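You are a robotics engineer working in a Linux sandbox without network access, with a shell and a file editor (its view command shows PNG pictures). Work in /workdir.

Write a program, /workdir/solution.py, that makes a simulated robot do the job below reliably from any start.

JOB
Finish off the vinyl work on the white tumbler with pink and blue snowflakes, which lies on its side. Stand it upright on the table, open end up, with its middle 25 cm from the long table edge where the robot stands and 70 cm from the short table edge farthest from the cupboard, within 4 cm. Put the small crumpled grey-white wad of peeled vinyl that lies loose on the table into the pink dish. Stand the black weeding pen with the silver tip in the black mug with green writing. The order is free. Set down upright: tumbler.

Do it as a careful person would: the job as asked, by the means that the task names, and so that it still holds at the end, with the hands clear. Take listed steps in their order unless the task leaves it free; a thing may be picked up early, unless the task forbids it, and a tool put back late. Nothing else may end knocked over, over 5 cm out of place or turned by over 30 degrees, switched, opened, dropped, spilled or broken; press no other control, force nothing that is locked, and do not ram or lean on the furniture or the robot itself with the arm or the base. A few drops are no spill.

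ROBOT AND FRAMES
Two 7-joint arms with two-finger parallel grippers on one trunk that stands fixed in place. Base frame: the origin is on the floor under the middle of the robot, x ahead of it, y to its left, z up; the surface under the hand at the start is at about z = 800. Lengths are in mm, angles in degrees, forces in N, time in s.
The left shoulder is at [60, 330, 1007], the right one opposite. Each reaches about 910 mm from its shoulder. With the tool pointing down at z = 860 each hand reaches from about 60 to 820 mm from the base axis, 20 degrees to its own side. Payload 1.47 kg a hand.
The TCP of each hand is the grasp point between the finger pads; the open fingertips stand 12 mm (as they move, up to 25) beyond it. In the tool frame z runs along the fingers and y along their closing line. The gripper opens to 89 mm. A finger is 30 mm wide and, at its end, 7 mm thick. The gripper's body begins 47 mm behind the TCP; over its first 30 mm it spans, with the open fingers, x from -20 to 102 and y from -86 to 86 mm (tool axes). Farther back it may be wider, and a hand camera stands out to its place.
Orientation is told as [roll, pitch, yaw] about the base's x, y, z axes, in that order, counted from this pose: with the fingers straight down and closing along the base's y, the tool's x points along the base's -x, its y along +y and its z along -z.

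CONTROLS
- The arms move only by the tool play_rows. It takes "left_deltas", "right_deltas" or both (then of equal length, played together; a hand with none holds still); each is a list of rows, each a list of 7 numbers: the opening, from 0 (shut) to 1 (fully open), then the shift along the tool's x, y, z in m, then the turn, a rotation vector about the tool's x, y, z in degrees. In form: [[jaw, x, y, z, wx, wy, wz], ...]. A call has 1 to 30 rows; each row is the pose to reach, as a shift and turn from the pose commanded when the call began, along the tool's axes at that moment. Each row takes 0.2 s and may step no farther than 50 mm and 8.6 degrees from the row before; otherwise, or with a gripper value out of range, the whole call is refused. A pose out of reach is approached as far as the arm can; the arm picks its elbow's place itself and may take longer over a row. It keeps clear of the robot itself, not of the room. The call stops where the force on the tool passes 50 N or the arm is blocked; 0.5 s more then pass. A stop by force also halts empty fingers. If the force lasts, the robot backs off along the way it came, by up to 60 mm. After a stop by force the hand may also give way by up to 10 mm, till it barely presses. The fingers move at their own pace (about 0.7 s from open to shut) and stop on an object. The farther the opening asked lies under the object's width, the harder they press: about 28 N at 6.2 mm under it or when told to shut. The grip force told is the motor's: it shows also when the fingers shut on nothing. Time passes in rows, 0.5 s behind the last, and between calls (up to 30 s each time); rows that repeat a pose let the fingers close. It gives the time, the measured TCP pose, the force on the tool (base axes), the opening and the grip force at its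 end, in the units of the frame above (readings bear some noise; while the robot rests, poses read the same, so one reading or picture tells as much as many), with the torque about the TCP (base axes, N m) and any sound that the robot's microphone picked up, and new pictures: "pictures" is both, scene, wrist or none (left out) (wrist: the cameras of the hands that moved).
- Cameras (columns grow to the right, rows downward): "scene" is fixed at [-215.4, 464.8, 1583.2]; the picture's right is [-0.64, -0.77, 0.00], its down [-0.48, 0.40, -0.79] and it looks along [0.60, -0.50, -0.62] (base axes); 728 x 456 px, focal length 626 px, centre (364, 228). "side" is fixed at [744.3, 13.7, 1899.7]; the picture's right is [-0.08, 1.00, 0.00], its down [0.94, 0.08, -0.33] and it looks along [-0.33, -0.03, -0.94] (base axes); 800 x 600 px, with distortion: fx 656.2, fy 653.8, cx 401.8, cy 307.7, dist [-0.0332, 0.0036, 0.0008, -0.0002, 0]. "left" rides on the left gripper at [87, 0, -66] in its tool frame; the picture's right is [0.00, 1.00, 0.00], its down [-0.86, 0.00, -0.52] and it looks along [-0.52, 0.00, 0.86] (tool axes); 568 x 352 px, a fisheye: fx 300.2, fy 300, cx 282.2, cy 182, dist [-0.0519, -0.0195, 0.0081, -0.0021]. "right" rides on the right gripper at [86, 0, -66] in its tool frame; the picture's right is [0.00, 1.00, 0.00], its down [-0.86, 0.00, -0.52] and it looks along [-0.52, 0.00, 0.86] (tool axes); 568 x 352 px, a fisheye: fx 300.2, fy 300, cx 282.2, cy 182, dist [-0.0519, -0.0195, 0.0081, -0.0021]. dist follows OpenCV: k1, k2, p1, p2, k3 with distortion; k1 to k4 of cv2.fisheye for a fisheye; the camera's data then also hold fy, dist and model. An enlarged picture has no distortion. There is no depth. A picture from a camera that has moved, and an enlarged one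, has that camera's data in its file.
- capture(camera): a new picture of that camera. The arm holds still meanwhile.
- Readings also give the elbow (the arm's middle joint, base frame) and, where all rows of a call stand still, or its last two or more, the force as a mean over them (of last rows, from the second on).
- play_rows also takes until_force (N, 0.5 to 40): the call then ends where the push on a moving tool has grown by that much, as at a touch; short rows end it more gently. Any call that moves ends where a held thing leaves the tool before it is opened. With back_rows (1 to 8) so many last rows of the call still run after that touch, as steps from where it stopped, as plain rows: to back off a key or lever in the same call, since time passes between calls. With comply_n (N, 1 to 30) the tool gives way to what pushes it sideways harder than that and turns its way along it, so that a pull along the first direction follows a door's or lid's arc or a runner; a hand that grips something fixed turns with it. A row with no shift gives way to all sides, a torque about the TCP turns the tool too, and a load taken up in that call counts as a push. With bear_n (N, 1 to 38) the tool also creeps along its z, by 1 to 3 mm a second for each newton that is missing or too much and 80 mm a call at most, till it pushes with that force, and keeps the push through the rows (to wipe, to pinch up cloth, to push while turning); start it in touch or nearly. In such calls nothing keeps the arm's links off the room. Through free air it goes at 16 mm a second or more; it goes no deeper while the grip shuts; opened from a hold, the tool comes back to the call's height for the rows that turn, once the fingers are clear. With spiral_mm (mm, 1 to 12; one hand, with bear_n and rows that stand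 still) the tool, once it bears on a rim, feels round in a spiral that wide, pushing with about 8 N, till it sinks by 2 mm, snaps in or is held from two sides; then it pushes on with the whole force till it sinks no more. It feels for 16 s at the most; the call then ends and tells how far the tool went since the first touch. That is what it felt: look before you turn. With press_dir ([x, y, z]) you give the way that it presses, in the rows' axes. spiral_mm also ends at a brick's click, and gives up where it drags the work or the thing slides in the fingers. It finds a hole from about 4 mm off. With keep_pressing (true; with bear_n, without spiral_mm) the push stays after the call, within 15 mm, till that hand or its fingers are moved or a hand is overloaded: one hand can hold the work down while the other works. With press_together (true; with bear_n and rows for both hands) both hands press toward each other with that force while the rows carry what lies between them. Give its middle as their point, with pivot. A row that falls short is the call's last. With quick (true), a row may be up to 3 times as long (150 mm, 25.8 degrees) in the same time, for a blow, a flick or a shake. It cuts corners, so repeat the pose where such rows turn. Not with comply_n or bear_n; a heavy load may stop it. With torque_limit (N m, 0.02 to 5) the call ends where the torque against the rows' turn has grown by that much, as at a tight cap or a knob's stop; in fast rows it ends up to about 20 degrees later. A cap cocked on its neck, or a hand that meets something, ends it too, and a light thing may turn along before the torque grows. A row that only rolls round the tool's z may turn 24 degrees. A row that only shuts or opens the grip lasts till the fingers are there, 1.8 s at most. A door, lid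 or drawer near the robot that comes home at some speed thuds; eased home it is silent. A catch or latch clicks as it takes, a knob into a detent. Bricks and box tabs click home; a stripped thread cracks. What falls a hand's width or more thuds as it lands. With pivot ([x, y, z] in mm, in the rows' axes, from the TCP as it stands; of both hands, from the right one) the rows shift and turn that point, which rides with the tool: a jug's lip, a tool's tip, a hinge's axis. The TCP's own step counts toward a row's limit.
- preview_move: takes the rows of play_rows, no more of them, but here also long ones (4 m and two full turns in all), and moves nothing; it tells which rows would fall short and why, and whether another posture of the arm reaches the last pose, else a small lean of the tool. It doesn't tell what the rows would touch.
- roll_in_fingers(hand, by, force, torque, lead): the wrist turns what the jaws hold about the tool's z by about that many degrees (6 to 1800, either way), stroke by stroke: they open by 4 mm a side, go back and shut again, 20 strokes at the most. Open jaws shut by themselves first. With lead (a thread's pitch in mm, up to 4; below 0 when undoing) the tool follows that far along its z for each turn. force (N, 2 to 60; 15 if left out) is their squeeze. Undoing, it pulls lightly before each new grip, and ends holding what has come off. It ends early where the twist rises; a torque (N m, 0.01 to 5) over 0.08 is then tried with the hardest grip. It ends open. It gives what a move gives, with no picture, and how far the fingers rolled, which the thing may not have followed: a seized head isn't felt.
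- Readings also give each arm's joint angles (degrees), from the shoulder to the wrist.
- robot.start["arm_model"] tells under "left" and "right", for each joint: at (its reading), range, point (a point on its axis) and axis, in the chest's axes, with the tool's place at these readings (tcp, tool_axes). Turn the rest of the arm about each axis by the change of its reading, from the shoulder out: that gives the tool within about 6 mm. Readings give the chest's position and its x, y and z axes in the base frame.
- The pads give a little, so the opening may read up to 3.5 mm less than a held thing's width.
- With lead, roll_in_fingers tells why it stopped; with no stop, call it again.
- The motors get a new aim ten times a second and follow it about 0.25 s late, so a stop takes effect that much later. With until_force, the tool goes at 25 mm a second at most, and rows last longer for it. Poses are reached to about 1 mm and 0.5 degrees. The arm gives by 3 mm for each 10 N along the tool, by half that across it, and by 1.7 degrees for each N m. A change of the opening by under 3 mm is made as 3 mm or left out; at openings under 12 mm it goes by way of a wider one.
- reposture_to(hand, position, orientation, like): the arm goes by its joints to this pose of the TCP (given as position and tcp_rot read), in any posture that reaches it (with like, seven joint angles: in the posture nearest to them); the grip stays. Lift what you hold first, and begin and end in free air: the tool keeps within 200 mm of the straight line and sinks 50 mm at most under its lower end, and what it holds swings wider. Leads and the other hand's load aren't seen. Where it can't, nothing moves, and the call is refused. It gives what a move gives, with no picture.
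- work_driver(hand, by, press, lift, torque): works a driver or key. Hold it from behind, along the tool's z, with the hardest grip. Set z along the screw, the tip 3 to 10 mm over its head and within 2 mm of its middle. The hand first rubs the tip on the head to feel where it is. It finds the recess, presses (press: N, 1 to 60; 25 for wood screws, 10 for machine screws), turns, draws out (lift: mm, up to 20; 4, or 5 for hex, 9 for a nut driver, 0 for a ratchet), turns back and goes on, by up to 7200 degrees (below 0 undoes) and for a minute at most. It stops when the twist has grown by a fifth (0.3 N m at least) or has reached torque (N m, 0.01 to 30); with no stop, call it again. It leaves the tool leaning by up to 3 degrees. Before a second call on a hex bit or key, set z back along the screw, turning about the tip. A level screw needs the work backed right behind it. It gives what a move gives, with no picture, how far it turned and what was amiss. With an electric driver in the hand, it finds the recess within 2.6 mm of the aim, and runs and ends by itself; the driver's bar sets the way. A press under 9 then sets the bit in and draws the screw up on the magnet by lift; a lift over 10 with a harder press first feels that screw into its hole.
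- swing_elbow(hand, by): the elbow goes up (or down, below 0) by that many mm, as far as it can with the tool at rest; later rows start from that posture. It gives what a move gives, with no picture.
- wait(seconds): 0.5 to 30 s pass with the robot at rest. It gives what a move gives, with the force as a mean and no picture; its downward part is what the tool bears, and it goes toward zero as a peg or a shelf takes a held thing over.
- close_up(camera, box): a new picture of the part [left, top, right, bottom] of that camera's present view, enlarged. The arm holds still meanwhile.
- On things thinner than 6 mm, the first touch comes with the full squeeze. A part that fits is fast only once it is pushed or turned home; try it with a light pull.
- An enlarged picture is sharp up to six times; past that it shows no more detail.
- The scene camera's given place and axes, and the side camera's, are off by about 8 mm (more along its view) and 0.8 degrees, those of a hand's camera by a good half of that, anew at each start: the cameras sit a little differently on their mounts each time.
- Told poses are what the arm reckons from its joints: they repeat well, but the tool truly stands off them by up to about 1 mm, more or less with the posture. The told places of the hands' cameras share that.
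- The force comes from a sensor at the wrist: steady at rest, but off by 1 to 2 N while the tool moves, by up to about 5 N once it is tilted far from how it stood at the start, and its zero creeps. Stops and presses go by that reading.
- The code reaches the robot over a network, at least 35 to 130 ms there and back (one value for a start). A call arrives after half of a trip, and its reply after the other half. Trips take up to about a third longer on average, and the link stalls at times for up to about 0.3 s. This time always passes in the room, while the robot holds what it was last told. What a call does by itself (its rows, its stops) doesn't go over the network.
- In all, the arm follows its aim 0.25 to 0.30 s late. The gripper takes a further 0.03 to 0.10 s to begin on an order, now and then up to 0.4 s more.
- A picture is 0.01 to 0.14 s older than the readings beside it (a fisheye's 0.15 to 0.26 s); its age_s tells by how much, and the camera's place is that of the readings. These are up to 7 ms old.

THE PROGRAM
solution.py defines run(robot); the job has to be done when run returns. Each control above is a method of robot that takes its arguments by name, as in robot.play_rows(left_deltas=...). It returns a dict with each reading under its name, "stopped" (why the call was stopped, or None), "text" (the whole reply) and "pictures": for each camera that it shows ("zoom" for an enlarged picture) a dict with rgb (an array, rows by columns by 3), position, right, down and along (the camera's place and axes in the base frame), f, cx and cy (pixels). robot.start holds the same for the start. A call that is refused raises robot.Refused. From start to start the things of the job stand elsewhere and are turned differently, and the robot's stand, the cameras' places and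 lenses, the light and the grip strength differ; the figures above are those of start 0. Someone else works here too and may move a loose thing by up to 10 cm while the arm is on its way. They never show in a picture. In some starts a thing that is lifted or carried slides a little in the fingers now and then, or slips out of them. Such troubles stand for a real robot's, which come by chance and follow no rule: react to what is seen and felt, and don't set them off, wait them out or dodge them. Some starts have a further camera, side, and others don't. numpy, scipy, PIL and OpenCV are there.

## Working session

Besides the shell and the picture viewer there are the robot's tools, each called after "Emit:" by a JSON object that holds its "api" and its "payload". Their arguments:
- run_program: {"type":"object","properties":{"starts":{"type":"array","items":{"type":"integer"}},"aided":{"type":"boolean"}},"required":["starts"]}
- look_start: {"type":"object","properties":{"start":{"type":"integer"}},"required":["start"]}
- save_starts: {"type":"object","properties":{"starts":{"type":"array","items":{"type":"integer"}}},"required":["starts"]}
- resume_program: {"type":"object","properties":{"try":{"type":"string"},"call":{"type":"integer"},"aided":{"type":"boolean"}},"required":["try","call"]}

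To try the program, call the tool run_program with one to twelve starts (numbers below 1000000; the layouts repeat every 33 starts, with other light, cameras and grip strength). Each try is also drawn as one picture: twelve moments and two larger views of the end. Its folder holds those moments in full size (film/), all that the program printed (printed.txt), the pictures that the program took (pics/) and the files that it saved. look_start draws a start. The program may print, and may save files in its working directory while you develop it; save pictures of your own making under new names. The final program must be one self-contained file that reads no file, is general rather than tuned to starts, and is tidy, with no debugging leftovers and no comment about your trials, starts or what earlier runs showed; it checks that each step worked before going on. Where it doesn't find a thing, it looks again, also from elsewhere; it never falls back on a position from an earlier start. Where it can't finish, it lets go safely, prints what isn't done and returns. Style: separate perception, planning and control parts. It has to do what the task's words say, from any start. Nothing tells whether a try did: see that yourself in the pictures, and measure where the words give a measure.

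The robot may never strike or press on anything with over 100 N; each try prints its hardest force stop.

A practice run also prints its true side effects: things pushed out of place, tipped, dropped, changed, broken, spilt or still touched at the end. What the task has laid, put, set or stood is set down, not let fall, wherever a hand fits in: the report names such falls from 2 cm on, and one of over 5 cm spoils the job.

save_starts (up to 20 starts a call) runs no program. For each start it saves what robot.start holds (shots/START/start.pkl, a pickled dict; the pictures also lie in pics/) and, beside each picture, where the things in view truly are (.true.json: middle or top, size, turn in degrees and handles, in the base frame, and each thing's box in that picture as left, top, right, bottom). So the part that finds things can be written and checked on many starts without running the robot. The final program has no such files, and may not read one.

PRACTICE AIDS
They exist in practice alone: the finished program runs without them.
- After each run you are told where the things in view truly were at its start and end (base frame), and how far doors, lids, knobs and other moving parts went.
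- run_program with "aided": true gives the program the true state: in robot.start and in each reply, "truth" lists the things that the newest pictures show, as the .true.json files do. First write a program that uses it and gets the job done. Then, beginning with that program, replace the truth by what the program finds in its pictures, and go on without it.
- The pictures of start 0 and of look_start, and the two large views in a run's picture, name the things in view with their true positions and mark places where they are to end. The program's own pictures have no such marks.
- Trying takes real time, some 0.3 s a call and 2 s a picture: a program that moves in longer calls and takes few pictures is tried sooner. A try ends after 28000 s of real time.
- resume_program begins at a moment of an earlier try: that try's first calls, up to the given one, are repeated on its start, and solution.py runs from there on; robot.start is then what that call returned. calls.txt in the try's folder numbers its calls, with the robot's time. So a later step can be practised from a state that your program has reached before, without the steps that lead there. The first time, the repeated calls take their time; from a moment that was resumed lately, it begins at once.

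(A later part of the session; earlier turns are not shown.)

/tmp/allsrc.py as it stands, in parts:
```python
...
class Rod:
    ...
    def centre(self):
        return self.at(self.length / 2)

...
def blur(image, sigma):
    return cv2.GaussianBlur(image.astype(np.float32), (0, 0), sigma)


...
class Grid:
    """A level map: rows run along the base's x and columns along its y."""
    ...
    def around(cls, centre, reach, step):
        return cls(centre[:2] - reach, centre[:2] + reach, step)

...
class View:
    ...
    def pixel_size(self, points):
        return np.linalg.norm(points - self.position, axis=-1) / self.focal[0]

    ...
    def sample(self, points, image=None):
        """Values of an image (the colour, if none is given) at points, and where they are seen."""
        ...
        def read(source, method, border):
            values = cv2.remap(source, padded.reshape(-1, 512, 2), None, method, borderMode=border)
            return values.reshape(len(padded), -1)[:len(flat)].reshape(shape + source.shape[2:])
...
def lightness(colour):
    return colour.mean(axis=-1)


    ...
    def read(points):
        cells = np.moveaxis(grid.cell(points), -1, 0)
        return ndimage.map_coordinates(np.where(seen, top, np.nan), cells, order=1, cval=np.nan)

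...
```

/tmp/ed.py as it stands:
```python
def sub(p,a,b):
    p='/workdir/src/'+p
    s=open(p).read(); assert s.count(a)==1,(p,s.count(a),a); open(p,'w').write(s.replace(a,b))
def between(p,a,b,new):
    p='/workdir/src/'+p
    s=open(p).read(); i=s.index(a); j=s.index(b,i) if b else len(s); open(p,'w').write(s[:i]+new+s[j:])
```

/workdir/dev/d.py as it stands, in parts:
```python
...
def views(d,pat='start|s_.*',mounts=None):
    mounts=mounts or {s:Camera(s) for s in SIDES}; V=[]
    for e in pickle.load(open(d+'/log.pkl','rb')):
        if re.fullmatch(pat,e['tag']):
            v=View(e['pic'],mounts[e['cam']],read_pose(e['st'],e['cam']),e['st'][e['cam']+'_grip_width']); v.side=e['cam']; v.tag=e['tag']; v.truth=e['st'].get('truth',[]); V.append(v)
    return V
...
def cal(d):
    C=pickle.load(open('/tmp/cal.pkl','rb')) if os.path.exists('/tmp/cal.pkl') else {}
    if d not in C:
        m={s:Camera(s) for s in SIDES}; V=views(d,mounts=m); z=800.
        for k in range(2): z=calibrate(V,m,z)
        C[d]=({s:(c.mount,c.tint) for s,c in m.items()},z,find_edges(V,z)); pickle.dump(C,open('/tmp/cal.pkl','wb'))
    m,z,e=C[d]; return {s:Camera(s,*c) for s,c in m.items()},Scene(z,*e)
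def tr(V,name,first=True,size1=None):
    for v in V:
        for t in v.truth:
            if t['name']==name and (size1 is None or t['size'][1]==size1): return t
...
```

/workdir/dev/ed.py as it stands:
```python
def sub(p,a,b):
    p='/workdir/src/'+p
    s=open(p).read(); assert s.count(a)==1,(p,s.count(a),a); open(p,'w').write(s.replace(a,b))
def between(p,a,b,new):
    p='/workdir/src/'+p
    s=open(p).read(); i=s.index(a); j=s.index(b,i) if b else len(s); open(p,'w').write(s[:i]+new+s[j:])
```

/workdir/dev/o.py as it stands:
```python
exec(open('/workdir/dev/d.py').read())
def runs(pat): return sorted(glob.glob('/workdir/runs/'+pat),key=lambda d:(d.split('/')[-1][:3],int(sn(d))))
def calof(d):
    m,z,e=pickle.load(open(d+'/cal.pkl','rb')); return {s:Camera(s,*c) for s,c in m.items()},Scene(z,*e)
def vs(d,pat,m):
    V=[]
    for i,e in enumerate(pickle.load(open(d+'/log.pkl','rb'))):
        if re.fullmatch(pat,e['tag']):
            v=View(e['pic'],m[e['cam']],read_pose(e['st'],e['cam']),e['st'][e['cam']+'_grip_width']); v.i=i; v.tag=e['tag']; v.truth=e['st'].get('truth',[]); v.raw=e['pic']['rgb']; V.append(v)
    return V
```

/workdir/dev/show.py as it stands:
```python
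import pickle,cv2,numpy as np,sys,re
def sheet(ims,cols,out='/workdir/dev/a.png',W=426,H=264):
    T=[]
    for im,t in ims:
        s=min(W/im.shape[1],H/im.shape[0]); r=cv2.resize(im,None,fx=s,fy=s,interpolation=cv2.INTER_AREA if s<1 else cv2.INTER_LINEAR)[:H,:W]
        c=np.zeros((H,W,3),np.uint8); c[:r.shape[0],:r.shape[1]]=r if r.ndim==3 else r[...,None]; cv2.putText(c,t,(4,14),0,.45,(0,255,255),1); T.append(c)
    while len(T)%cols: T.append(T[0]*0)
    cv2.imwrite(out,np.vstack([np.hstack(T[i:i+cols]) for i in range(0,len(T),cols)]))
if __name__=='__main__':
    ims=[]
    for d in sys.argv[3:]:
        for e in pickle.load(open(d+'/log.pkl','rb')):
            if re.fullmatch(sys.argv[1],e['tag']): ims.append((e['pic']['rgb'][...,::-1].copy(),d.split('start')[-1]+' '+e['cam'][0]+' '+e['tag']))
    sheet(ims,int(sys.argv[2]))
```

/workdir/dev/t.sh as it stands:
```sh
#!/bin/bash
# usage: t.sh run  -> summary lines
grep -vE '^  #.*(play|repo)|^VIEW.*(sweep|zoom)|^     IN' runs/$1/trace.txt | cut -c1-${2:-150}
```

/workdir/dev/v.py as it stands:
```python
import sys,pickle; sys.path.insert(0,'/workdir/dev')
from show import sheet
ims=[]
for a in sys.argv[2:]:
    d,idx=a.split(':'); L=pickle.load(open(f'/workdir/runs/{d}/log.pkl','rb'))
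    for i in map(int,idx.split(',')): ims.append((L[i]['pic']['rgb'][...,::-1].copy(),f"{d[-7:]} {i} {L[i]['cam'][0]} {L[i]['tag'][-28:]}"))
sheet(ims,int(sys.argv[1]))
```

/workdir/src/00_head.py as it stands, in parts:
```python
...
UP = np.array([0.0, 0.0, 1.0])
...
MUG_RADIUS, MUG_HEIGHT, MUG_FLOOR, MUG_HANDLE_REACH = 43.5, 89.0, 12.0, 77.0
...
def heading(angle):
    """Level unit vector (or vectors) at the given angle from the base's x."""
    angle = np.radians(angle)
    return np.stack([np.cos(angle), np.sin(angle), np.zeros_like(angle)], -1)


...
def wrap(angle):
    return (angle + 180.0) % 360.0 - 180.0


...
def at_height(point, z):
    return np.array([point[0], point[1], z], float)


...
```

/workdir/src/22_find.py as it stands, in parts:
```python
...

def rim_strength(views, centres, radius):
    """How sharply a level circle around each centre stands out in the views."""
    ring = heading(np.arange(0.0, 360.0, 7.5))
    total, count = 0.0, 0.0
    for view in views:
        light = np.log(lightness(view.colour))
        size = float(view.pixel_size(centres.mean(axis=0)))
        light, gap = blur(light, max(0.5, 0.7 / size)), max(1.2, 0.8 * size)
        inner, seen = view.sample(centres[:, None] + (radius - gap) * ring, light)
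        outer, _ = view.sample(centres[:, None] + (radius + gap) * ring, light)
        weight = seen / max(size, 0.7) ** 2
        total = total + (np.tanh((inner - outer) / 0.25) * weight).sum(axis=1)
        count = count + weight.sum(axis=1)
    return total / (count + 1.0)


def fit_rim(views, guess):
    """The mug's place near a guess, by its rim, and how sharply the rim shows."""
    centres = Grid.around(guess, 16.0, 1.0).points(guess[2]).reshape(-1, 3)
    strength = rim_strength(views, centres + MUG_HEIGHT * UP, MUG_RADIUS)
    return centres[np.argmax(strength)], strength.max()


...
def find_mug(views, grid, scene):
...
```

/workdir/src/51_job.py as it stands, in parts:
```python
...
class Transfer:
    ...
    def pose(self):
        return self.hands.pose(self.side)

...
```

Emit:
{"api": "run_program", "payload": {"starts": [4,5,6,7,8,9], "aided": true}}

```text
start 4: the program ran to its end; ended at 365 s after 272 calls; force stops 0; side effects: vinyl wad was let fall 4 cm into its place; picture: runs/012_start4/film.png
truly, at the start (base frame, mm): snowflake tumbler middle [638.0, 113.0, 837.0], turned -112.0 degrees; craft table top [630.0, 100.0, 800.0], turned -90.0 degrees; vinyl wad middle [402.0, 117.0, 806.0], turned 156.0 degrees; scrap dish middle [379.0, -131.0, 815.0], turned -94.0 degrees; weeding pen middle [248.0, -41.0, 807.0], turned -90.0 degrees; steel mug middle [355.0, -337.0, 844.0], turned -135.0 degrees; vinyl overhang middle [542.0, 151.0, 836.0], its own corners [[537.0, 152.0, 800.0], [538.0, 152.0, 800.0], [546.0, 149.0, 800.0], [546.0, 149.0, 800.0]], 39% lying open; weeding pen button middle [315.0, -40.0, 806.0], slid to -0.0 (shut 0.0, open 5.0); vinyl wad middle [378.0, -146.0, 811.0], turned -94.0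 degrees; resin ball middle [502.0, 429.0, 823.0], turned -90.0 degrees
truly, at the end (base frame, mm): snowflake tumbler middle [430.0, 251.0, 903.0], turned 2.0 degrees; craft table top [630.0, 100.0, 800.0], turned -90.0 degrees; vinyl wad middle [370.0, -126.0, 810.0], turned 179.0 degrees; scrap dish middle [379.0, -131.0, 815.0], turned -94.0 degrees; weeding pen middle [368.0, -354.0, 862.0], turned -114.0 degrees; steel mug middle [355.0, -336.0, 844.0], turned -135.0 degrees; weeding pen button middle [405.0, -382.0, 910.0], slid to -0.0 (shut 0.0, open 5.0); epoxy cup middle [485.0, 600.0, 831.0], turned -90.0 degrees; resin ball middle [502.0, 429.0, 823.0], turned -90.0 degrees; paint brush middle [545.0, -530.0, 804.0], turned -2.0 degrees; microfibre cloth middle [543.0, -658.0, 803.0], its own corners [[466.0, -583.0, 803.0], [470.0, -730.0, 805.0], [617.0, -730.0, 804.0], [613.0, -583.0, 803.0]], 100% lying open; vinyl squeegee middle [490.0, -451.0, 805.0], turned -82.0 degrees; epoxy brush middle [465.0, 790.0, 804.0], turned -87.0 degrees; heat gun switch middle [639.0, 685.0, 857.0], turned to -12.0 degrees (shut -12.0, open 12.0); eye bolt middle [550.0, 434.0, 808.0], turned 100.0 degrees; heat gun middle [613.0, 685.0, 827.0], turned -90.0 degrees
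truly, parts that move: weeding pen button slides from 0 (shut) to 5 (open) mm: -0 at the start, -0 to -0 on the way, -0 at the end; UV lamp key slides from 0 (shut) to 2 (open) mm: -0 at the start, -0 to -0 on the way, -0 at the end; heat gun switch turns from -12 (shut) to 12 (open) degrees: -12 at the start, -12 to -12 on the way, -12 at the end; kitchen scale tare button slides from 0 (shut) to 2 (open) mm: -0 at the start, -0 to -0 on the way, -0 at the end; UV lamp tray slides from 0 (shut) to 85 (open) mm: 0 at the start, 0 to 0 on the way, 0 at the end
Setback: the wad slipped out of the fingers
Done: put the wad of vinyl into the pink dish
Done: stand the weeding pen in the black mug
Done: stand the tumbler upright at its place

start 5: the program ran to its end; ended at 416 s after 293 calls; force stops 0; side effects: none; picture: runs/012_start5/film.png
truly, at the start (base frame, mm): snowflake tumbler middle [638.0, 113.0, 837.0], turned -112.0 degrees; craft table top [630.0, 100.0, 800.0], turned -90.0 degrees; vinyl wad middle [320.0, 2.0, 806.0], turned -48.0 degrees; scrap dish middle [574.0, -67.0, 815.0], turned -46.0 degrees; weeding pen middle [248.0, -41.0, 807.0], turned -90.0 degrees; steel mug middle [321.0, -244.0, 844.0], turned 69.0 degrees; vinyl overhang middle [542.0, 151.0, 836.0], its own corners [[537.0, 152.0, 800.0], [538.0, 152.0, 800.0], [546.0, 149.0, 800.0], [546.0, 149.0, 800.0]], 39% lying open; tumbler cradle middle [545.0, -320.0, 821.0], turned -90.0 degrees; vinyl wad middle [585.0, -77.0, 811.0], turned -46.0 degrees
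truly, at the end (base frame, mm): snowflake tumbler middle [429.0, 251.0, 903.0], turned -43.0 degrees; craft table top [630.0, 100.0, 800.0], turned -90.0 degrees; vinyl wad middle [562.0, -61.0, 810.0], turned 22.0 degrees; scrap dish middle [574.0, -67.0, 815.0], turned -46.0 degrees; weeding pen middle [301.0, -213.0, 871.0], turned 159.0 degrees; steel mug middle [321.0, -244.0, 844.0], turned 69.0 degrees; epoxy cup middle [485.0, 600.0, 831.0], turned -90.0 degrees; resin ball middle [502.0, 429.0, 823.0], turned -90.0 degrees; paint brush middle [545.0, -530.0, 804.0], turned -2.0 degrees; microfibre cloth middle [543.0, -658.0, 803.0], its own corners [[466.0, -583.0, 803.0], [470.0, -730.0, 805.0], [617.0, -730.0, 804.0], [613.0, -583.0, 803.0]], 100% lying open; vinyl squeegee middle [490.0, -451.0, 805.0], turned -82.0 degrees; epoxy brush middle [465.0, 790.0, 804.0], turned -87.0 degrees; heat gun switch middle [639.0, 685.0, 857.0], turned to -12.0 degrees (shut -12.0, open 12.0); eye bolt middle [550.0, 434.0, 808.0], turned 100.0 degrees; heat gun middle [613.0, 685.0, 827.0], turned -90.0 degrees
truly, parts that move: UV lamp key slides from 0 (shut) to 2 (open) mm: -0 at the start, -0 to -0 on the way, -0 at the end; heat gun switch turns from -12 (shut) to 12 (open) degrees: -12 at the start, -12 to -12 on the way, -12 at the end; weeding pen button slides from 0 (shut) to 5 (open) mm: -0 at the start, -0 to -0 on the way, -0 at the end; kitchen scale tare button slides from 0 (shut) to 2 (open) mm: -0 at the start, -0 to -0 on the way, -0 at the end
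Setback: the pen slipped out of the fingers
Setback: the tumbler slipped out of the fingers
Done: put the wad of vinyl into the pink dish
Done: stand the weeding pen in the black mug
Done: stand the tumbler upright at its place

start 6: the program ran to its end; ended at 329 s after 205 calls; force stops 0; side effects: none; picture: runs/012_start6/film.png
truly, at the start (base frame, mm): snowflake tumbler middle [638.0, 113.0, 837.0], turned -112.0 degrees; craft table top [630.0, 100.0, 800.0], turned -90.0 degrees; vinyl wad middle [287.0, 208.0, 806.0], turned 67.0 degrees; scrap dish middle [446.0, 4.0, 815.0], turned -14.0 degrees; weeding pen middle [248.0, -41.0, 807.0], turned -90.0 degrees; steel mug middle [242.0, -362.0, 844.0], turned -164.0 degrees; vinyl wad middle [460.0, 1.0, 811.0], turned -14.0 degrees; vinyl overhang middle [542.0, 151.0, 836.0], its own corners [[537.0, 152.0, 800.0], [538.0, 152.0, 800.0], [546.0, 149.0, 800.0], [546.0, 149.0, 800.0]], 39% lying open; tumbler cradle middle [545.0, -320.0, 821.0], turned -90.0 degrees; size label middle [695.0, -362.0, 950.0], turned 0.0 degrees; resin ball middle [502.0, 429.0, 823.0], turned -90.0 degrees
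truly, at the end (base frame, mm): snowflake tumbler middle [429.0, 249.0, 902.0], turned 16.0 degrees; craft table top [630.0, 100.0, 800.0], turned -90.0 degrees; vinyl wad middle [430.0, 3.0, 810.0], turned 54.0 degrees; scrap dish middle [446.0, 4.0, 815.0], turned -14.0 degrees; weeding pen middle [233.0, -400.0, 873.0], turned 178.0 degrees; steel mug middle [242.0, -362.0, 844.0], turned -164.0 degrees; weeding pen button middle [222.0, -421.0, 936.0], slid to -0.0 (shut 0.0, open 5.0); epoxy cup middle [485.0, 600.0, 831.0], turned -90.0 degrees; resin ball middle [502.0, 429.0, 823.0], turned -90.0 degrees; paint brush middle [545.0, -530.0, 804.0], turned -2.0 degrees; microfibre cloth middle [543.0, -658.0, 803.0], its own corners [[466.0, -583.0, 803.0], [470.0, -730.0, 805.0], [617.0, -730.0, 804.0], [613.0, -583.0, 803.0]], 100% lying open; vinyl squeegee middle [490.0, -451.0, 805.0], turned -82.0 degrees; epoxy brush middle [465.0, 790.0, 804.0], turned -87.0 degrees; heat gun switch middle [639.0, 685.0, 857.0], turned to -12.0 degrees (shut -12.0, open 12.0); eye bolt middle [550.0, 434.0, 808.0], turned 100.0 degrees; long vinyl strip middle [445.0, 281.0, 876.0], its own corners [[461.0, 272.0, 925.0], [429.0, 286.0, 814.0], [424.0, 286.0, 816.0], [458.0, 277.0, 926.0]], 30% lying open
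truly, parts that move: UV lamp key slides from 0 (shut) to 2 (open) mm: -0 at the start, -0 to -0 on the way, -0 at the end; heat gun switch turns from -12 (shut) to 12 (open) degrees: -12 at the start, -12 to -12 on the way, -12 at the end; weeding pen button slides from 0 (shut) to 5 (open) mm: -0 at the start, -0 to -0 on the way, -0 at the end; kitchen scale tare button slides from 0 (shut) to 2 (open) mm: -0 at the start, -0 to -0 on the way, -0 at the end
Done: put the wad of vinyl into the pink dish
Done: stand the weeding pen in the black mug
Done: stand the tumbler upright at its place

start 7: the program ran to its end; ended at 302 s after 200 calls; force stops 0; side effects: none; picture: runs/012_start7/film.png
truly, at the start (base frame, mm): snowflake tumbler middle [688.0, 63.0, 837.0], turned -112.0 degrees; vinyl wad middle [457.0, -63.0, 806.0], turned 64.0 degrees; scrap dish middle [605.0, -184.0, 815.0], turned -6.0 degrees; weeding pen middle [298.0, -91.0, 807.0], turned -90.0 degrees; steel mug middle [287.0, -402.0, 844.0], turned -134.0 degrees; epoxy cup middle [535.0, 550.0, 831.0], turned -90.0 degrees; weeding pen button middle [365.0, -90.0, 806.0], slid to -0.0 (shut 0.0, open 5.0); resin ball middle [552.0, 379.0, 823.0], turned -90.0 degrees; epoxy brush middle [515.0, 740.0, 804.0], turned -87.0 degrees; heat gun switch middle [689.0, 635.0, 857.0], turned to -12.0 degrees (shut -12.0, open 12.0); eye bolt middle [600.0, 384.0, 808.0], turned 100.0 degrees; heat gun middle [663.0, 635.0, 827.0], turned -90.0 degrees; vinyl wad middle [620.0, -185.0, 811.0], turned -6.0 degrees; tool tray middle [659.0, 404.0, 804.0], turned -77.0 degrees; resin ball middle [670.0, 373.0, 826.0], turned -90.0 degrees
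truly, at the end (base frame, mm): snowflake tumbler middle [481.0, 199.0, 902.0], turned -30.0 degrees; craft table top [680.0, 50.0, 800.0], turned -90.0 degrees; vinyl wad middle [591.0, -184.0, 810.0], turned 92.0 degrees; scrap dish middle [605.0, -184.0, 815.0], turned -6.0 degrees; weeding pen middle [295.0, -411.0, 862.0], turned 91.0 degrees; steel mug middle [287.0, -402.0, 844.0], turned -134.0 degrees; weeding pen button middle [255.0, -389.0, 911.0], slid to -0.0 (shut 0.0, open 5.0); epoxy cup middle [535.0, 550.0, 831.0], turned -90.0 degrees; epoxy brush middle [515.0, 740.0, 804.0], turned -87.0 degrees; vinyl squeegee middle [540.0, -501.0, 805.0], turned -82.0 degrees; paint brush middle [595.0, -580.0, 804.0], turned -2.0 degrees; microfibre cloth middle [593.0, -708.0, 803.0], its own corners [[516.0, -633.0, 803.0], [520.0, -780.0, 805.0], [667.0, -780.0, 804.0], [663.0, -633.0, 803.0]], 100% lying open; resin ball middle [552.0, 379.0, 823.0], turned -90.0 degrees
truly, parts that move: weeding pen button slides from 0 (shut) to 5 (open) mm: -0 at the start, -0 to -0 on the way, -0 at the end; heat gun switch turns from -12 (shut) to 12 (open) degrees: -12 at the start, -12 to -12 on the way, -12 at the end; kitchen scale tare button slides from 0 (shut) to 2 (open) mm: -0 at the start, -0 to -0 on the way, -0 at the end; UV lamp key slides from 0 (shut) to 2 (open) mm: -0 at the start, -0 to -0 on the way, -0 at the end
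Done: put the wad of vinyl into the pink dish
Done: stand the weeding pen in the black mug
Done: stand the tumbler upright at its place

start 8: the program ran to its end; ended at 371 s after 255 calls; force stops 0; side effects: none; picture: runs/012_start8/film.png
truly, at the start (base frame, mm): snowflake tumbler middle [688.0, 113.0, 837.0], turned -112.0 degrees; craft table top [680.0, 100.0, 800.0], turned -90.0 degrees; vinyl wad middle [246.0, 270.0, 806.0], turned 12.0 degrees; scrap dish middle [454.0, 28.0, 815.0], turned 69.0 degrees; weeding pen middle [298.0, -41.0, 807.0], turned -90.0 degrees; steel mug middle [368.0, -222.0, 844.0], turned 132.0 degrees; vinyl overhang middle [592.0, 151.0, 836.0], its own corners [[587.0, 152.0, 800.0], [588.0, 152.0, 800.0], [596.0, 149.0, 800.0], [596.0, 149.0, 800.0]], 39% lying open; vinyl wad middle [459.0, 42.0, 811.0], turned 69.0 degrees; weeding pen button middle [365.0, -40.0, 806.0], slid to -0.0 (shut 0.0, open 5.0); resin ball middle [552.0, 429.0, 823.0], turned -90.0 degrees; eye bolt middle [600.0, 434.0, 808.0], turned 100.0 degrees; resin ball middle [670.0, 423.0, 826.0], turned -90.0 degrees
truly, at the end (base frame, mm): snowflake tumbler middle [482.0, 250.0, 903.0], turned 12.0 degrees; craft table top [680.0, 100.0, 800.0], turned -90.0 degrees; vinyl wad middle [449.0, 16.0, 810.0], turned 52.0 degrees; scrap dish middle [454.0, 28.0, 815.0], turned 69.0 degrees; weeding pen middle [362.0, -258.0, 873.0], turned -134.0 degrees; steel mug middle [368.0, -222.0, 844.0], turned 132.0 degrees; epoxy cup middle [535.0, 600.0, 831.0], turned -90.0 degrees; weeding pen button middle [369.0, -281.0, 936.0], slid to -0.0 (shut 0.0, open 5.0); resin ball middle [552.0, 429.0, 823.0], turned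 -90.0 degrees; epoxy brush middle [515.0, 790.0, 804.0], turned -87.0 degrees; vinyl squeegee middle [540.0, -451.0, 805.0], turned -82.0 degrees; paint brush middle [595.0, -530.0, 804.0], turned -2.0 degrees; microfibre cloth middle [593.0, -658.0, 803.0], its own corners [[516.0, -583.0, 803.0], [520.0, -730.0, 805.0], [667.0, -730.0, 804.0], [663.0, -583.0, 803.0]], 100% lying open; eye bolt middle [600.0, 434.0, 808.0], turned 100.0 degrees
truly, parts that move: weeding pen button slides from 0 (shut) to 5 (open) mm: -0 at the start, -0 to -0 on the way, -0 at the end; heat gun switch turns from -12 (shut) to 12 (open) degrees: -12 at the start, -12 to -12 on the way, -12 at the end; kitchen scale tare button slides from 0 (shut) to 2 (open) mm: -0 at the start, -0 to -0 on the way, -0 at the end; UV lamp key slides from 0 (shut) to 2 (open) mm: -0 at the start, -0 to -0 on the way, -0 at the end
Setback: the fingers did not close on the wad
Done: put the wad of vinyl into the pink dish
Done: stand the weeding pen in the black mug
Done: stand the tumbler upright at its place

start 9: the program ran to its end; ended at 315 s after 210 calls; force stops 0; side effects: none; picture: runs/012_start9/film.png
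truly, at the start (base frame, mm): snowflake tumbler middle [688.0, 113.0, 837.0], turned -112.0 degrees; craft table top [680.0, 100.0, 800.0], turned -90.0 degrees; vinyl wad middle [485.0, 121.0, 806.0], turned -121.0 degrees; scrap dish middle [591.0, -178.0, 815.0], turned -168.0 degrees; weeding pen middle [298.0, -41.0, 807.0], turned -90.0 degrees; steel mug middle [420.0, -358.0, 844.0], turned -70.0 degrees; vinyl overhang middle [592.0, 151.0, 836.0], its own corners [[587.0, 152.0, 800.0], [588.0, 152.0, 800.0], [596.0, 149.0, 800.0], [596.0, 149.0, 800.0]], 39% lying open; vinyl wad middle [577.0, -181.0, 811.0], turned -168.0 degrees
truly, at the end (base frame, mm): snowflake tumbler middle [479.0, 249.0, 903.0], turned -10.0 degrees; craft table top [680.0, 100.0, 800.0], turned -90.0 degrees; vinyl wad middle [605.0, -180.0, 810.0], turned 127.0 degrees; scrap dish middle [591.0, -178.0, 815.0], turned -168.0 degrees; weeding pen middle [459.0, -369.0, 875.0], turned -80.0 degrees; steel mug middle [420.0, -358.0, 844.0], turned -70.0 degrees; weeding pen button middle [474.0, -375.0, 940.0], slid to -0.0 (shut 0.0, open 5.0); epoxy cup middle [535.0, 600.0, 831.0], turned -90.0 degrees; resin ball middle [552.0, 429.0, 823.0], turned -90.0 degrees; vinyl squeegee middle [540.0, -451.0, 805.0], turned -82.0 degrees; epoxy brush middle [515.0, 790.0, 804.0], turned -87.0 degrees; paint brush middle [595.0, -530.0, 804.0], turned -2.0 degrees; microfibre cloth middle [593.0, -658.0, 803.0], its own corners [[516.0, -583.0, 803.0], [520.0, -730.0, 805.0], [667.0, -730.0, 804.0], [663.0, -583.0, 803.0]], 100% lying open; eye bolt middle [600.0, 434.0, 808.0], turned 100.0 degrees
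truly, parts that move: heat gun switch turns from -12 (shut) to 12 (open) degrees: -12 at the start, -12 to -12 on the way, -12 at the end; weeding pen button slides from 0 (shut) to 5 (open) mm: -0 at the start, -0 to -0 on the way, -0 at the end; kitchen scale tare button slides from 0 (shut) to 2 (open) mm: -0 at the start, -0 to -0 on the way, -0 at the end; UV lamp key slides from 0 (shut) to 2 (open) mm: -0 at the start, -0 to -0 on the way, -0 at the end
Done: put the wad of vinyl into the pink dish
Done: stand the weeding pen in the black mug
Done: stand the tumbler upright at its place
```

```bash
cd /workdir && cat > dev/slips.sh <<'EOF'
#!/bin/bash
for d in "$@"; do grep -n 'SETBACK.*\(slipped\|shifted\|come down\)' $d/trace.txt | cut -d: -f1 | while read n; do echo "== $d"; sed -n "$((n-${B:-9})),$((n))p" $d/trace.txt | grep -v '^VIEW' | sed 's/stopped in //; s/the commanded pose.*//; s/(left hand)//; s/(right hand)//' | cut -c1-150; done; done
EOF
chmod +x dev/slips.sh; dev/slips.sh runs/012_* runs/011_start[245]
```

```text
== runs/012_start4
  # 149 184.5 play l 1 [402.1, 117.5, 827.2] F [-0.2, 0.4, 2.0] w 14.8 16.7 
  # 150 185.9 play l 3 [402.1, 117.5, 826.3] F [0.0, -0.1, -0.5] w 18.0 0.0 
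  # 151 187.2 play l 3 [402.2, 117.5, 826.7] F [0.2, -0.1, 0.7] w 15.1 27.8 
  # 152 188.4 play l 3 [402.0, 117.8, 856.2] F [0.1, 0.0, -0.6] w 15.1 27.7 
     IN wad [-2.  -0.2 21.2] tilt 4 z 829.0
  # 154 193.0 play l 18 [378.9, -119.5, 869.4] F [0.0, 0.2, -0.6] w 0.0 22.4 row 18 : the held thing left the tool; 
     IN wad [-5.5 -9.  59.4] tilt 3 z 804.0
  # 155 195.4 play l 9 [379.3, -119.2, 999.2] F [0.2, -0.1, -0.7] w 0.0 22.8 
     IN wad [ -6.5 -10.  189.2] tilt 0 z 804.0
SETBACK Setback('the wad slipped out of the fingers')
== runs/012_start5
  # 126 186.9 play r 3 [293.6, -42.2, 827.9] F [-0.2, 0.1, 0.4] w 13.3 28.2 
  # 127 188.2 play r 3 [293.1, -42.5, 858.2] F [0.1, 0.5, -0.1] w 13.3 27.5 
     IN pen [-42.6   0.2  25.8] tilt 90 z 828.0
pen_end_error -> -3.5  
  # 130 190.4 play r 19 [296.3, -74.7, 916.8] F [0.1, 0.3, -0.1] w 0.0 21.0 row 4 : the held thing left the tool; 
     IN pen [-56.  -27.3 103. ] tilt 90 z 798.0
  # 131 192.8 play r 9 [296.3, -75.3, 1046.9] F [-0.2, 0.0, -0.1] w 0.0 21.3 
     IN pen [-63.5 -30.8 236.4] tilt 90 z 796.0
SETBACK Setback('the pen slipped out of the fingers')
== runs/012_start5
  # 206 302.2 play l 3 [644.1, 108.8, 841.9] F [0.2, 0.4, -0.1] w 77.1 0.1 
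  # 207 303.6 play l 3 [644.1, 108.8, 842.0] F [0.3, 0.4, 0.3] w 73.7 27.5 
  # 209 305.0 play l 3 [643.8, 109.3, 872.0] F [0.3, 0.7, -2.7] w 73.7 28.0 
     IN tumbler [-6.9 -0.   5.6] tilt 90 z 829.0
  # 211 308.1 play l 25 [570.4, 154.6, 914.9] F [0.4, 0.1, 0.0] w 0.0 22.7 row 9 : the held thing left the tool; 
     IN tumbler [14.4 40.1 79.6] tilt 90 z 800.0
  # 212 310.5 play l 9 [570.6, 154.7, 1045.1] F [0.7, 0.2, 0.1] w 0.0 22.5 
     IN tumbler [-32.1  87.6 191.5] tilt 90 z 800.0
SETBACK Setback('the tumbler slipped out of the fingers')
== runs/011_start2
     IN tumbler [-2.9  0.3 41.5] tilt 90 z 797.0
  # 188 271.7 play l 3 [694.9, 158.9, 877.9] F [-1.3, 0.1, 1.0] w 60.7 27.6 row 2 : the force on the tool changed by as much as was asked; the c
     IN tumbler [-3.4  0.3 41.2] tilt 90 z 797.0
lower_to_touch left P[693.4 160.1 842.9] x-22 z157 t5 -> 35  4.6s
  # 189 273.1 play l 3 [694.3, 159.2, 877.9] F [-0.3, -0.4, 0.2] w 64.1 0.0 
  # 190 274.4 play l 3 [694.3, 159.2, 877.9] F [-0.2, -0.2, 0.0] w 67.9 0.1 
  # 191 275.8 play l 3 [694.3, 159.2, 877.9] F [-0.2, -0.1, 0.2] w 88.8 0.1 
  # 192 277.0 play l 3 [694.3, 159.2, 877.9] F [-0.2, -0.3, 0.1] w 88.8 0.1 
  # 193 278.5 play l 4 [699.2, 156.1, 926.4] F [0.1, -0.2, 0.1] w 88.8 0.1 
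SETBACK Setback('the tumbler slipped out of the fingers')
== runs/011_start4
  # 192 227.1 play l 1 [315.5, 86.0, 825.8] F [0.1, 0.1, -0.6] w 16.8 14.6 
  # 193 228.5 play l 3 [315.5, 86.0, 825.8] F [0.1, 0.0, -0.5] w 20.9 0.1 
  # 194 229.9 play l 3 [315.5, 86.0, 825.8] F [0.1, 0.1, -0.6] w 16.8 27.6 
  # 195 231.0 play l 3 [314.9, 86.6, 856.4] F [0.1, -0.1, -0.5] w 16.8 28.0 
     IN wad [-1.   0.3 19.4] tilt 3 z 830.0
  # 197 231.7 play l 10 [314.9, 86.6, 856.2] F [0.0, 0.0, -0.5] w 0.0 22.8 row 1 : the held thing left the tool; 
     IN wad [ 0.  -3.5 50.2] tilt 151 z 795.0
  # 198 234.0 play l 9 [314.9, 86.8, 986.5] F [0.2, 0.0, -0.8] w 0.0 23.0 
     IN wad [  0.7  -2.1 183.5] tilt 154 z 794.0
SETBACK Setback('the wad slipped out of the fingers')
== runs/011_start4
  # 287 357.9 play l 13 [257.5, -292.0, 937.9] F [-0.7, 0.7, -3.5] w 12.8 27.8 
     IN pen [-41.8   1.   24.7] tilt 170 z 826.0
  # 288 362.6 play l 21 [258.9, -292.4, 918.1] F [-0.7, 0.7, -3.2] w 12.8 27.9 
     IN pen [-41.9   0.8  24.4] tilt 170 z 806.0
lower_to_touch left P[ 259.  -292.   924.6] x-135 z-135 t74 -> None  12.3s
  # 289 364.7 play l 30 [259.0, -291.9, 960.6] F [-0.8, 0.8, -2.9] w 0.0 22.2 row 2 : the held thing left the tool; 
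     IN pen [-123.1    1.1  115.6] tilt 93 z 798.0
  # 290 367.1 play l 9 [258.8, -292.1, 1091.0] F [-0.9, 0.7, -3.2] w 0.0 22.4 
     IN pen [-249.6    0.5  154.3] tilt 90 z 798.0
SETBACK Setback('the pen did not come down at its place')
== runs/011_start5
  # 210 277.5 play l 3 [643.9, 109.4, 840.7] F [0.1, 0.4, -0.1] w 77.1 0.0 
  # 211 279.6 play l 3 [643.9, 109.4, 840.9] F [-0.1, 0.5, -0.1] w 73.7 28.2 
  # 213 280.9 play l 3 [643.5, 109.6, 870.4] F [0.5, 0.5, -3.1] w 73.7 27.9 
     IN tumbler [-6.6  0.1  4. ] tilt 90 z 829.0
  # 215 283.9 play l 25 [571.1, 155.5, 914.3] F [0.6, 0.4, 0.1] w 0.0 19.9 row 9 : the held thing left the tool; 
     IN tumbler [ 9.5 35.1 79.1] tilt 90 z 796.0
  # 216 286.5 play l 9 [571.3, 155.5, 1044.7] F [0.5, 0.5, -0.3] w 0.0 20.9 
     IN tumbler [-37.3  83.1 190.9] tilt 90 z 796.0
SETBACK Setback('the tumbler slipped out of the fingers')
```

```bash
cd /workdir && cat > dev/sum.py <<'EOF'
import sys,re,glob
for d in sorted(sum((glob.glob('/workdir/runs/'+p) for p in sys.argv[1:]),[]),key=lambda d:(d.split('/')[-1][:3],int(d.split('start')[-1]))):
    L=open(d+'/trace.txt').read().split('\n'); k=next(i for i,l in enumerate(L) if l.startswith('====='))
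    g=lambda p,LL=L:[l for l in LL if re.search(p,l)]
    inf=lambda l:re.sub(r' [\d.]+s$','',l.strip())
    w=g('^find_wad',L[:k])[-1]
    sw=len(g('^VIEW.*sweep',L[k:])); none=[l.split()[0][5:] for l in g('^find_(wad|pen|mug|dish|lying).* None',L[k:])]
    touch=[l.split('->')[1].split()[0] for l in g('^lower_to_touch')]
    F=max(max(abs(float(x)) for x in re.search(r'F \[(.*?)\]',l).group(1).split(',')) for l in g(r' F \['))
    odd=[l.strip()[:110] for l in g('NO ROUTE|TRAVEL FAILED|REFUSED|preview|passed its limit|blocked|fell short|False')]
    print(d.split('/')[-1],'z',g('^calibrate')[-1].split()[2],inf(w)[12:],'sweepviews',sw,'none',none,'touch',' '.join(touch),'F',F,'real',g('^real')[0][5:8] if g('^real') else '?')
    for l in odd[:6]: print('     ',l)
EOF
python3 dev/sum.py '012_*'
```

```text
012_start4 z 800 [550.  188.  805.7] (0.088 0.071) sweepviews 12 none ['wad', 'wad', 'wad', 'wad', 'wad'] touch -1.88 -1.49 -0.177 -1.7 F 4.1 real 556
      foot_is_open -> False (0.579 0.624)
012_start5 z 799 [322.    0.  805.3] (0.079 0.054) sweepviews 0 none [] touch -1.89 0.31 -1.1 -1.2 -1.45 2.07 F 3.2 real 638
      pen_is_in_mug -> False (0.424 0.78)
      is_in_place pen -> False  6.3s
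      foot_is_open -> False (0.572 0.613)
      is_in_place tumbler -> False  12.2s
      foot_is_open -> False (0.596 0.647)
012_start6 z 800 [288.  208.  806.3] (0.075 0.071) sweepviews 0 none [] touch -3.84 None -2.75 -1.4 -3.87 F 3.8 real 532
      foot_is_open -> False (0.545 0.589)
012_start7 z 800 [458.  -60.  806.2] (0.076 0.029) sweepviews 0 none [] touch -2.21 None -1.82 2.03 -1.34 F 3.4 real 461
      foot_is_open -> False (0.552 0.61)
      # 188 reposture_to REFUSED it found no way there; nothing moved
012_start8 z 800 [248.  270.  805.5] (0.045 0.035) sweepviews 0 none ['wad'] touch -2.4 -2.5 2.5 -1.91 0.941 -0.891 F 4.6 real 566
      foot_is_open -> False (0.588 0.628)
012_start9 z 801 [486.  120.  807.1] (0.06 0.027) sweepviews 0 none [] touch -2.86 None -2.67 -2.56 -3.02 F 3.0 real 519
      foot_is_open -> False (0.581 0.621)
```

```bash
cd /workdir && dev/t.sh 012_start4 120 | sed -n '8,40p' | grep -v "^VIEW.*take" | cut -c1-100; python3 dev/v.py 3 012_start4:16,17,19,2,3,4
```

```text
find_wad -> [550.  188.  805.7] (0.088 0.071) 4.9s
===== wad
VIEW 14 right wad/prepare/look_into_dish/dish/examine bler[638,113,837]-112/90 wad[402,117,806]156/0
find_dish -> [ 378.2 -131.8  799.7] (0.96) 
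dish_contents -> (([ 379.2 -145.8  809.7]) ()) ((0.97 0.03) ()) 
VIEW 16 right prepare/wad/examine bler[638,113,837]-112/90 wad[402,117,806]156/0 dish[379,-131,815]-
find_wad -> None (0.003 0.003) 
find_wad -> None (0.021 0.012) 
VIEW 18 right prepare/wad/examine bler[638,113,837]-112/90 wad[402,117,806]156/0 dish[379,-131,815]-
find_wad -> None (0.003 0.003) 
find_wad -> None (0.018 0.014) 
VIEW 20 right prepare/wad/examine bler[638,113,837]-112/90 wad[402,117,806]156/0 dish[379,-131,815]-
find_wad -> None (0.008 0.003) 
find_wad -> [399.5 120.  805.7] (0.079 0.014) 
find_wad -> [402.  118.  805.7] (0.073 0.031) 1.3s
VIEW 34 left prepare/wad/examine bler[638,113,837]-112/90 wad[402,117,806]156/0 dish[379,-131,815]-9
find_wad -> [401.5 117.  805.7] (0.112 0.003) 
pick wad -> (left Grasp P[401.5 117.  826.5] x-0 z0 t0 o38)  4.8s
find_wad -> [402.5 117.5 805.7] (0.105 0) 
confirm wad -> [1.  0.5 0. ]  
lower_to_touch left P[402.5 117.5 826.5] x-0 z0 t0 -> -1.88  4.9s
SETBACK Setback('the wad slipped out of the fingers')
VIEW 37 left check/wad/is_in_place/look_into_dish/dish/examine bler[638,113,837]-112/90 wad[370,-126
find_dish -> [ 378.2 -130.   799.7] (0.86) 
dish_contents -> (([ 379.2 -143.5  809.7]) ([ 369.7 -124.   809.7])) ((0.97 0.07) (0.92 0)) 
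is_in_place wad -> True  12.5s
===== pen
VIEW 39 right pen/prepare/mug/examine bler[638,113,837]-112/90 wad[370,-126,810]179/0 dish[379,-131,
find_mug -> Mug[ 365.5 -347.5  799.7] hNone ((0.75 0.19) (0.38 0.3)) 
VIEW 41 right prepare/pen/examine bler[638,113,837]-112/90 wad[370,-126,810]179/0 dish[379,-131,815]
find_pen -> Rod[252.  -39.  805.7] b-1 z0.00 (0.844 0.778 1.03 1.39) 1.1s
pick pen -> (left Grasp P[293.  -39.7 827.6] x-1 z179 t6 o36)  3.2s
```

View /workdir/dev/a.png

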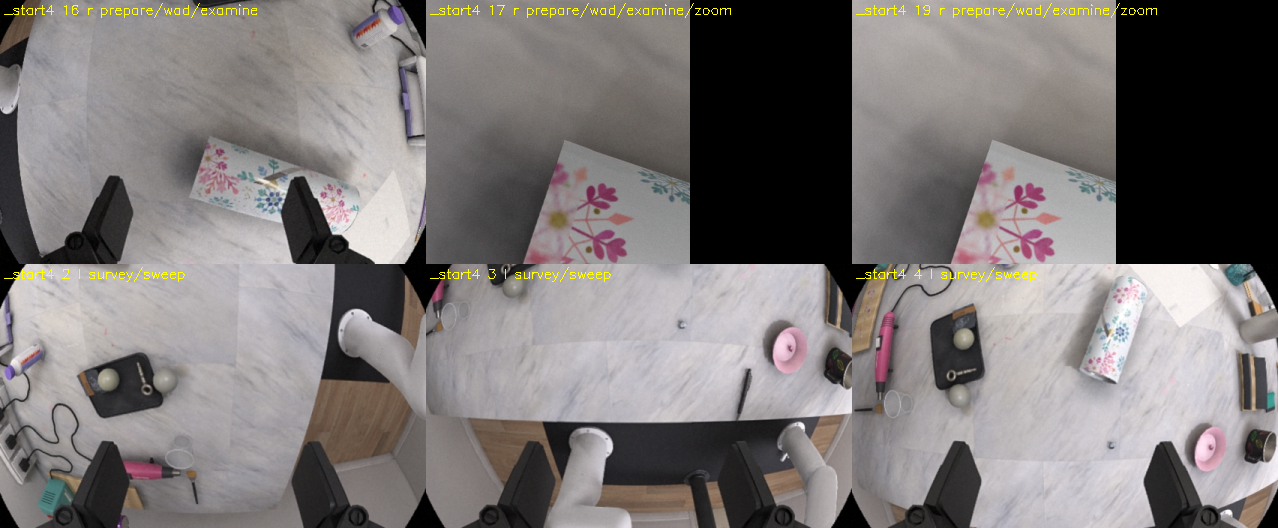

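```bash
cd /workdir && cat > /tmp/mg.py <<'EOF'
exec(open('/workdir/dev/o.py').read())
ims=[]
for d in runs(sys.argv[1]):
    m,sc=calof(d); out=[]
    for v in vs(d,'.*mug/examine/zoom|check/pen/is_in_place/zoom',m)[:4]:
        T=[t for t in v.truth if t['name']=='steel mug']
        if not T: continue
        t=T[0]; c=at_height(t['centre'],sc.table_z)-16*heading(t['yaw']-90.)
        if 'examine' in v.tag:
            f=find_mug([v],Grid.around(c,136,1.2),sc)
            out.append(f"{(f.centre-c)[:2].round(0) if f else None}{[tuple(round(float(x),2) for x in i) for i in find_mug.info]}h{None if not f or f.handle is None else round(wrap(f.handle-t['yaw']+105))}".replace(' ',''))
            ims.append((v.raw[...,::-1].copy(),d[-10:]+' '+str(find_mug.info[0][1])[:4]))
        else:
            p,s=fit_rim([v],c); out.append(f"top{(p-c)[:2].round(0)}{s:.2f}".replace(' ',''))
    print(d[-11:],*out)
sheet(ims[:24],6,W=213,H=213)
EOF
python3 /tmp/mg.py '01[012]*'
```

```text
/010_start0 [-1.-2.][(0.74,0.79)]h2 top[-1.-2.]0.72 top[-2.-1.]0.72
/011_start0 [0.-1.][(0.75,0.8)]h2 top[0.-1.]0.72
/011_start1 [-2.-1.][(0.68,0.67)]hNone top[-2.-1.]0.67
/011_start2 [0.3.][(0.65,0.85)]hNone top[0.-1.]0.69 top[1.-1.]0.71
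/011_start3 [1.0.][(0.55,0.65)]h6 top[-1.0.]0.65
/011_start4 [0.-2.][(0.69,0.7),(0.42,0.24)]h0 top[1.-2.]0.74 [1.0.][(0.72,0.8),(0.35,0.27)]h4 [2.-2.][(0.66,0.61),(0.31,0.65)]hNone
/011_start5 [0.-3.][(0.65,0.36),(0.33,0.3)]h0 top[-1.-2.]0.48 top[-1.-2.]0.48
/012_start4 [0.1.][(0.74,0.19),(0.38,0.29)]hNone top[-1.-2.]0.59
/012_start5 [0.-3.][(0.62,0.46),(0.34,0.31)]h0 top[0.-2.]0.63 [1.-2.][(0.59,0.51),(0.38,0.3),(0.31,0.65)]h0 top[0.-2.]0.52
/012_start6 [-1.-2.][(0.69,0.73)]h1 top[-1.-2.]0.64
/012_start7 [1.-2.][(0.75,0.78)]hNone top[0.-1.]0.76
/012_start8 [1.-1.][(0.6,0.5)]hNone top[1.-1.]0.48
/012_start9 [0.-1.][(0.73,0.36),(0.44,0.28),(0.35,0.15)]hNone top[-1.-2.]0.42
```

View /workdir/dev/a.png

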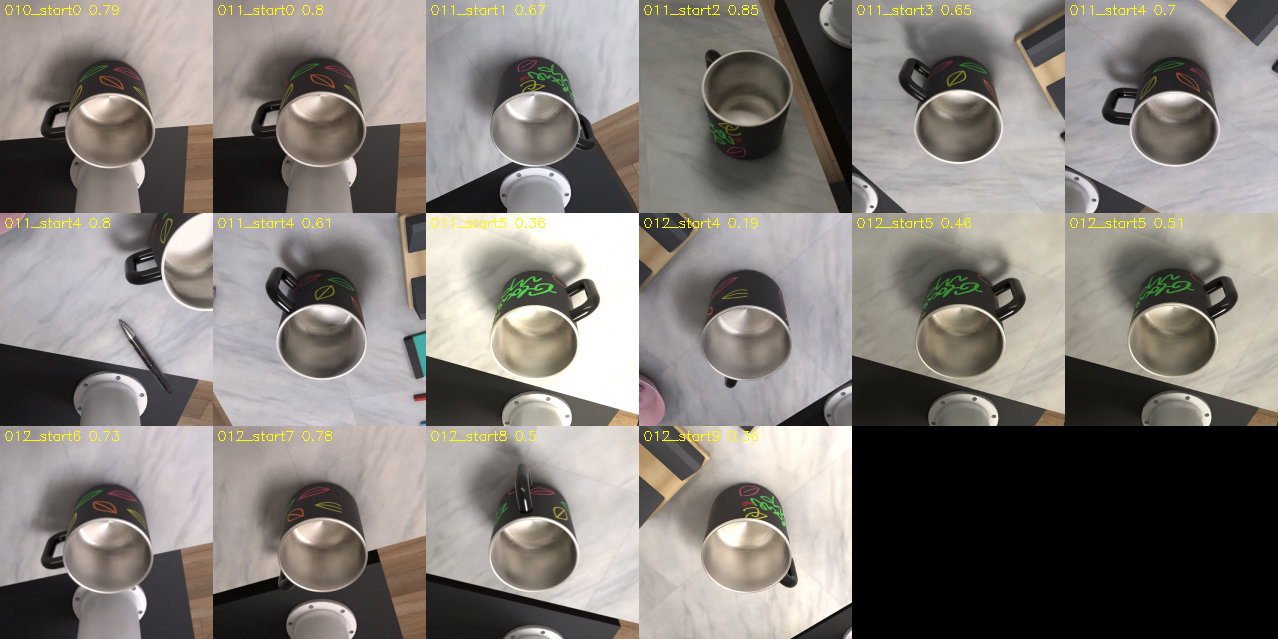

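```bash
cd /workdir && cat > /tmp/e.py <<'EOF'
exec(open('/workdir/dev/ed.py').read())
between('22_find.py','def rim_strength','def fit_rim','''def lip_strength(views, centres):
    """How clearly a thin bright ring of the mug's size shows around each centre."""
    ring = heading(np.arange(0.0, 360.0, 7.5))
    total, count = 0.0, 0.0
    for view in views:
        size = float(view.pixel_size(centres.mean(axis=0)))
        light = blur(np.log(lightness(view.colour)), max(0.5, 0.7 / size))
        gap = max(1.2, 0.8 * size)
        (inner, _), (lip, seen), (outer, _) = (
            view.sample(centres[:, None] + (MUG_RADIUS + offset * gap) * ring, light)
            for offset in (-3.5, -1.0, 1.0))
        contrast = np.tanh((lip - outer) / 0.25) + np.tanh((lip - inner) / 0.15)
        weight = seen / max(size, 0.7) ** 2
        total = total + (contrast / 2 * weight).sum(axis=1)
        count = count + weight.sum(axis=1)
    return total / (count + 1.0)


''')
sub('22_find.py','rim_strength(views, centres + MUG_HEIGHT * UP, MUG_RADIUS)','lip_strength(views, centres + MUG_HEIGHT * UP)')
EOF
python3 /tmp/e.py; python3 /tmp/mg.py '01[012]*'; cat > /tmp/ms.py <<'EOF'
exec(open('/workdir/dev/o.py').read())
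for d in runs(sys.argv[1]):
    if os.path.exists(d+'/cal.pkl'): m,sc=calof(d); V=vs(d,'survey/sweep',m)
    else: m,sc=cal(d); V=views(d,mounts=m)
    t=tr(V,'steel mug'); c=at_height(t['centre'],sc.table_z)-16*heading(t['yaw']-90.)
    f=find_mug(V,G,sc)
    print(d[-11:],f"{(f.centre-c)[:2].round(0) if f else None}{[tuple(round(float(x),2) for x in i) for i in find_mug.info]}".replace(' ',''),flush=True)
EOF
python3 /tmp/ms.py '01[12]*' > /tmp/a.txt & python3 /tmp/ms.py '00[8]*' > /tmp/b.txt; wait; cat /tmp/a.txt /tmp/b.txt
```

```text
/010_start0 [-1.-3.][(0.74,0.69)]h2 top[-1.-2.]0.65 top[-2.-1.]0.66
/011_start0 [0.-1.][(0.75,0.71)]h2 top[0.-1.]0.63
/011_start1 [-2.-1.][(0.68,0.66)]hNone top[-2.-1.]0.71
/011_start2 [0.3.][(0.65,0.85)]hNone top[0.-2.]0.68 top[0.-1.]0.69
/011_start3 [1.0.][(0.55,0.77)]h6 top[-1.0.]0.79
/011_start4 [0.-2.][(0.69,0.77),(0.42,0.16)]h0 top[1.-2.]0.84 [1.-1.][(0.72,0.66),(0.35,0.13)]h0 [2.-2.][(0.66,0.71),(0.31,0.26)]hNone
/011_start5 [0.-3.][(0.65,0.57),(0.33,0.12)]h0 top[-1.-2.]0.58 top[-1.-2.]0.58
/012_start4 [0.1.][(0.74,0.46),(0.38,0.09)]hNone top[-1.-2.]0.67
/012_start5 [0.-3.][(0.62,0.61),(0.34,0.14)]h0 top[0.-2.]0.63 [0.-2.][(0.59,0.62),(0.38,0.13),(0.31,0.26)]h0 top[-1.-2.]0.62
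/012_start6 [-1.-2.][(0.69,0.67)]h1 top[-1.-2.]0.64
/012_start7 [2.-1.][(0.75,0.64)]hNone top[0.-2.]0.71
/012_start8 [1.-1.][(0.6,0.61)]hNone top[0.-1.]0.60
/012_start9 [0.-1.][(0.73,0.55),(0.44,0.25),(0.35,0.07)]hNone top[-1.-2.]0.53
/011_start0 [1.0.][(0.67,0.56),(0.37,0.03),(0.36,0.09)]
/011_start1 [0.0.][(0.74,0.71),(0.42,0.04),(0.36,0.03)]
/011_start2 [1.0.][(0.7,0.6),(0.33,0.04)]
/011_start3 [1.-0.][(0.66,0.56),(0.35,0.03)]
/011_start4 [1.0.][(0.66,0.53),(0.39,0.05),(0.38,0.03)]
/011_start5 [1.-1.][(0.7,0.51),(0.38,0.04),(0.37,0.03)]
/012_start4 [1.-1.][(0.66,0.52),(0.39,0.03),(0.39,0.04)]
/012_start5 [1.-1.][(0.71,0.52),(0.38,0.03),(0.38,0.04)]
/012_start6 [1.-3.][(0.67,0.59),(0.37,0.05),(0.37,0.03)]
/012_start7 [2.1.][(0.64,0.55),(0.39,0.04),(0.33,0.05)]
/012_start8 [1.-0.][(0.66,0.5),(0.37,0.03),(0.36,0.04)]
/012_start9 [1.-1.][(0.73,0.54),(0.36,0.03),(0.34,0.04)]
/008_start4 [2.-1.][(0.66,0.51),(0.43,0.02),(0.42,0.02)]
/008_start6 [-0.-2.][(0.64,0.5),(0.42,0.02),(0.41,0.01)]
008_start10 [0.2.][(0.67,0.5),(0.45,0.02),(0.42,0.02)]
008_start11 [1.-0.][(0.65,0.47),(0.43,0.02),(0.42,0.04)]
008_start12 [0.0.][(0.67,0.47),(0.44,0.02),(0.43,0.02)]
008_start13 [2.0.][(0.63,0.42),(0.45,0.03),(0.39,0.02)]
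008_start14 [3.0.][(0.66,0.41),(0.44,0.01),(0.43,0.01)]
008_start16 [1.0.][(0.78,0.55),(0.44,0.03),(0.42,0.01)]
```

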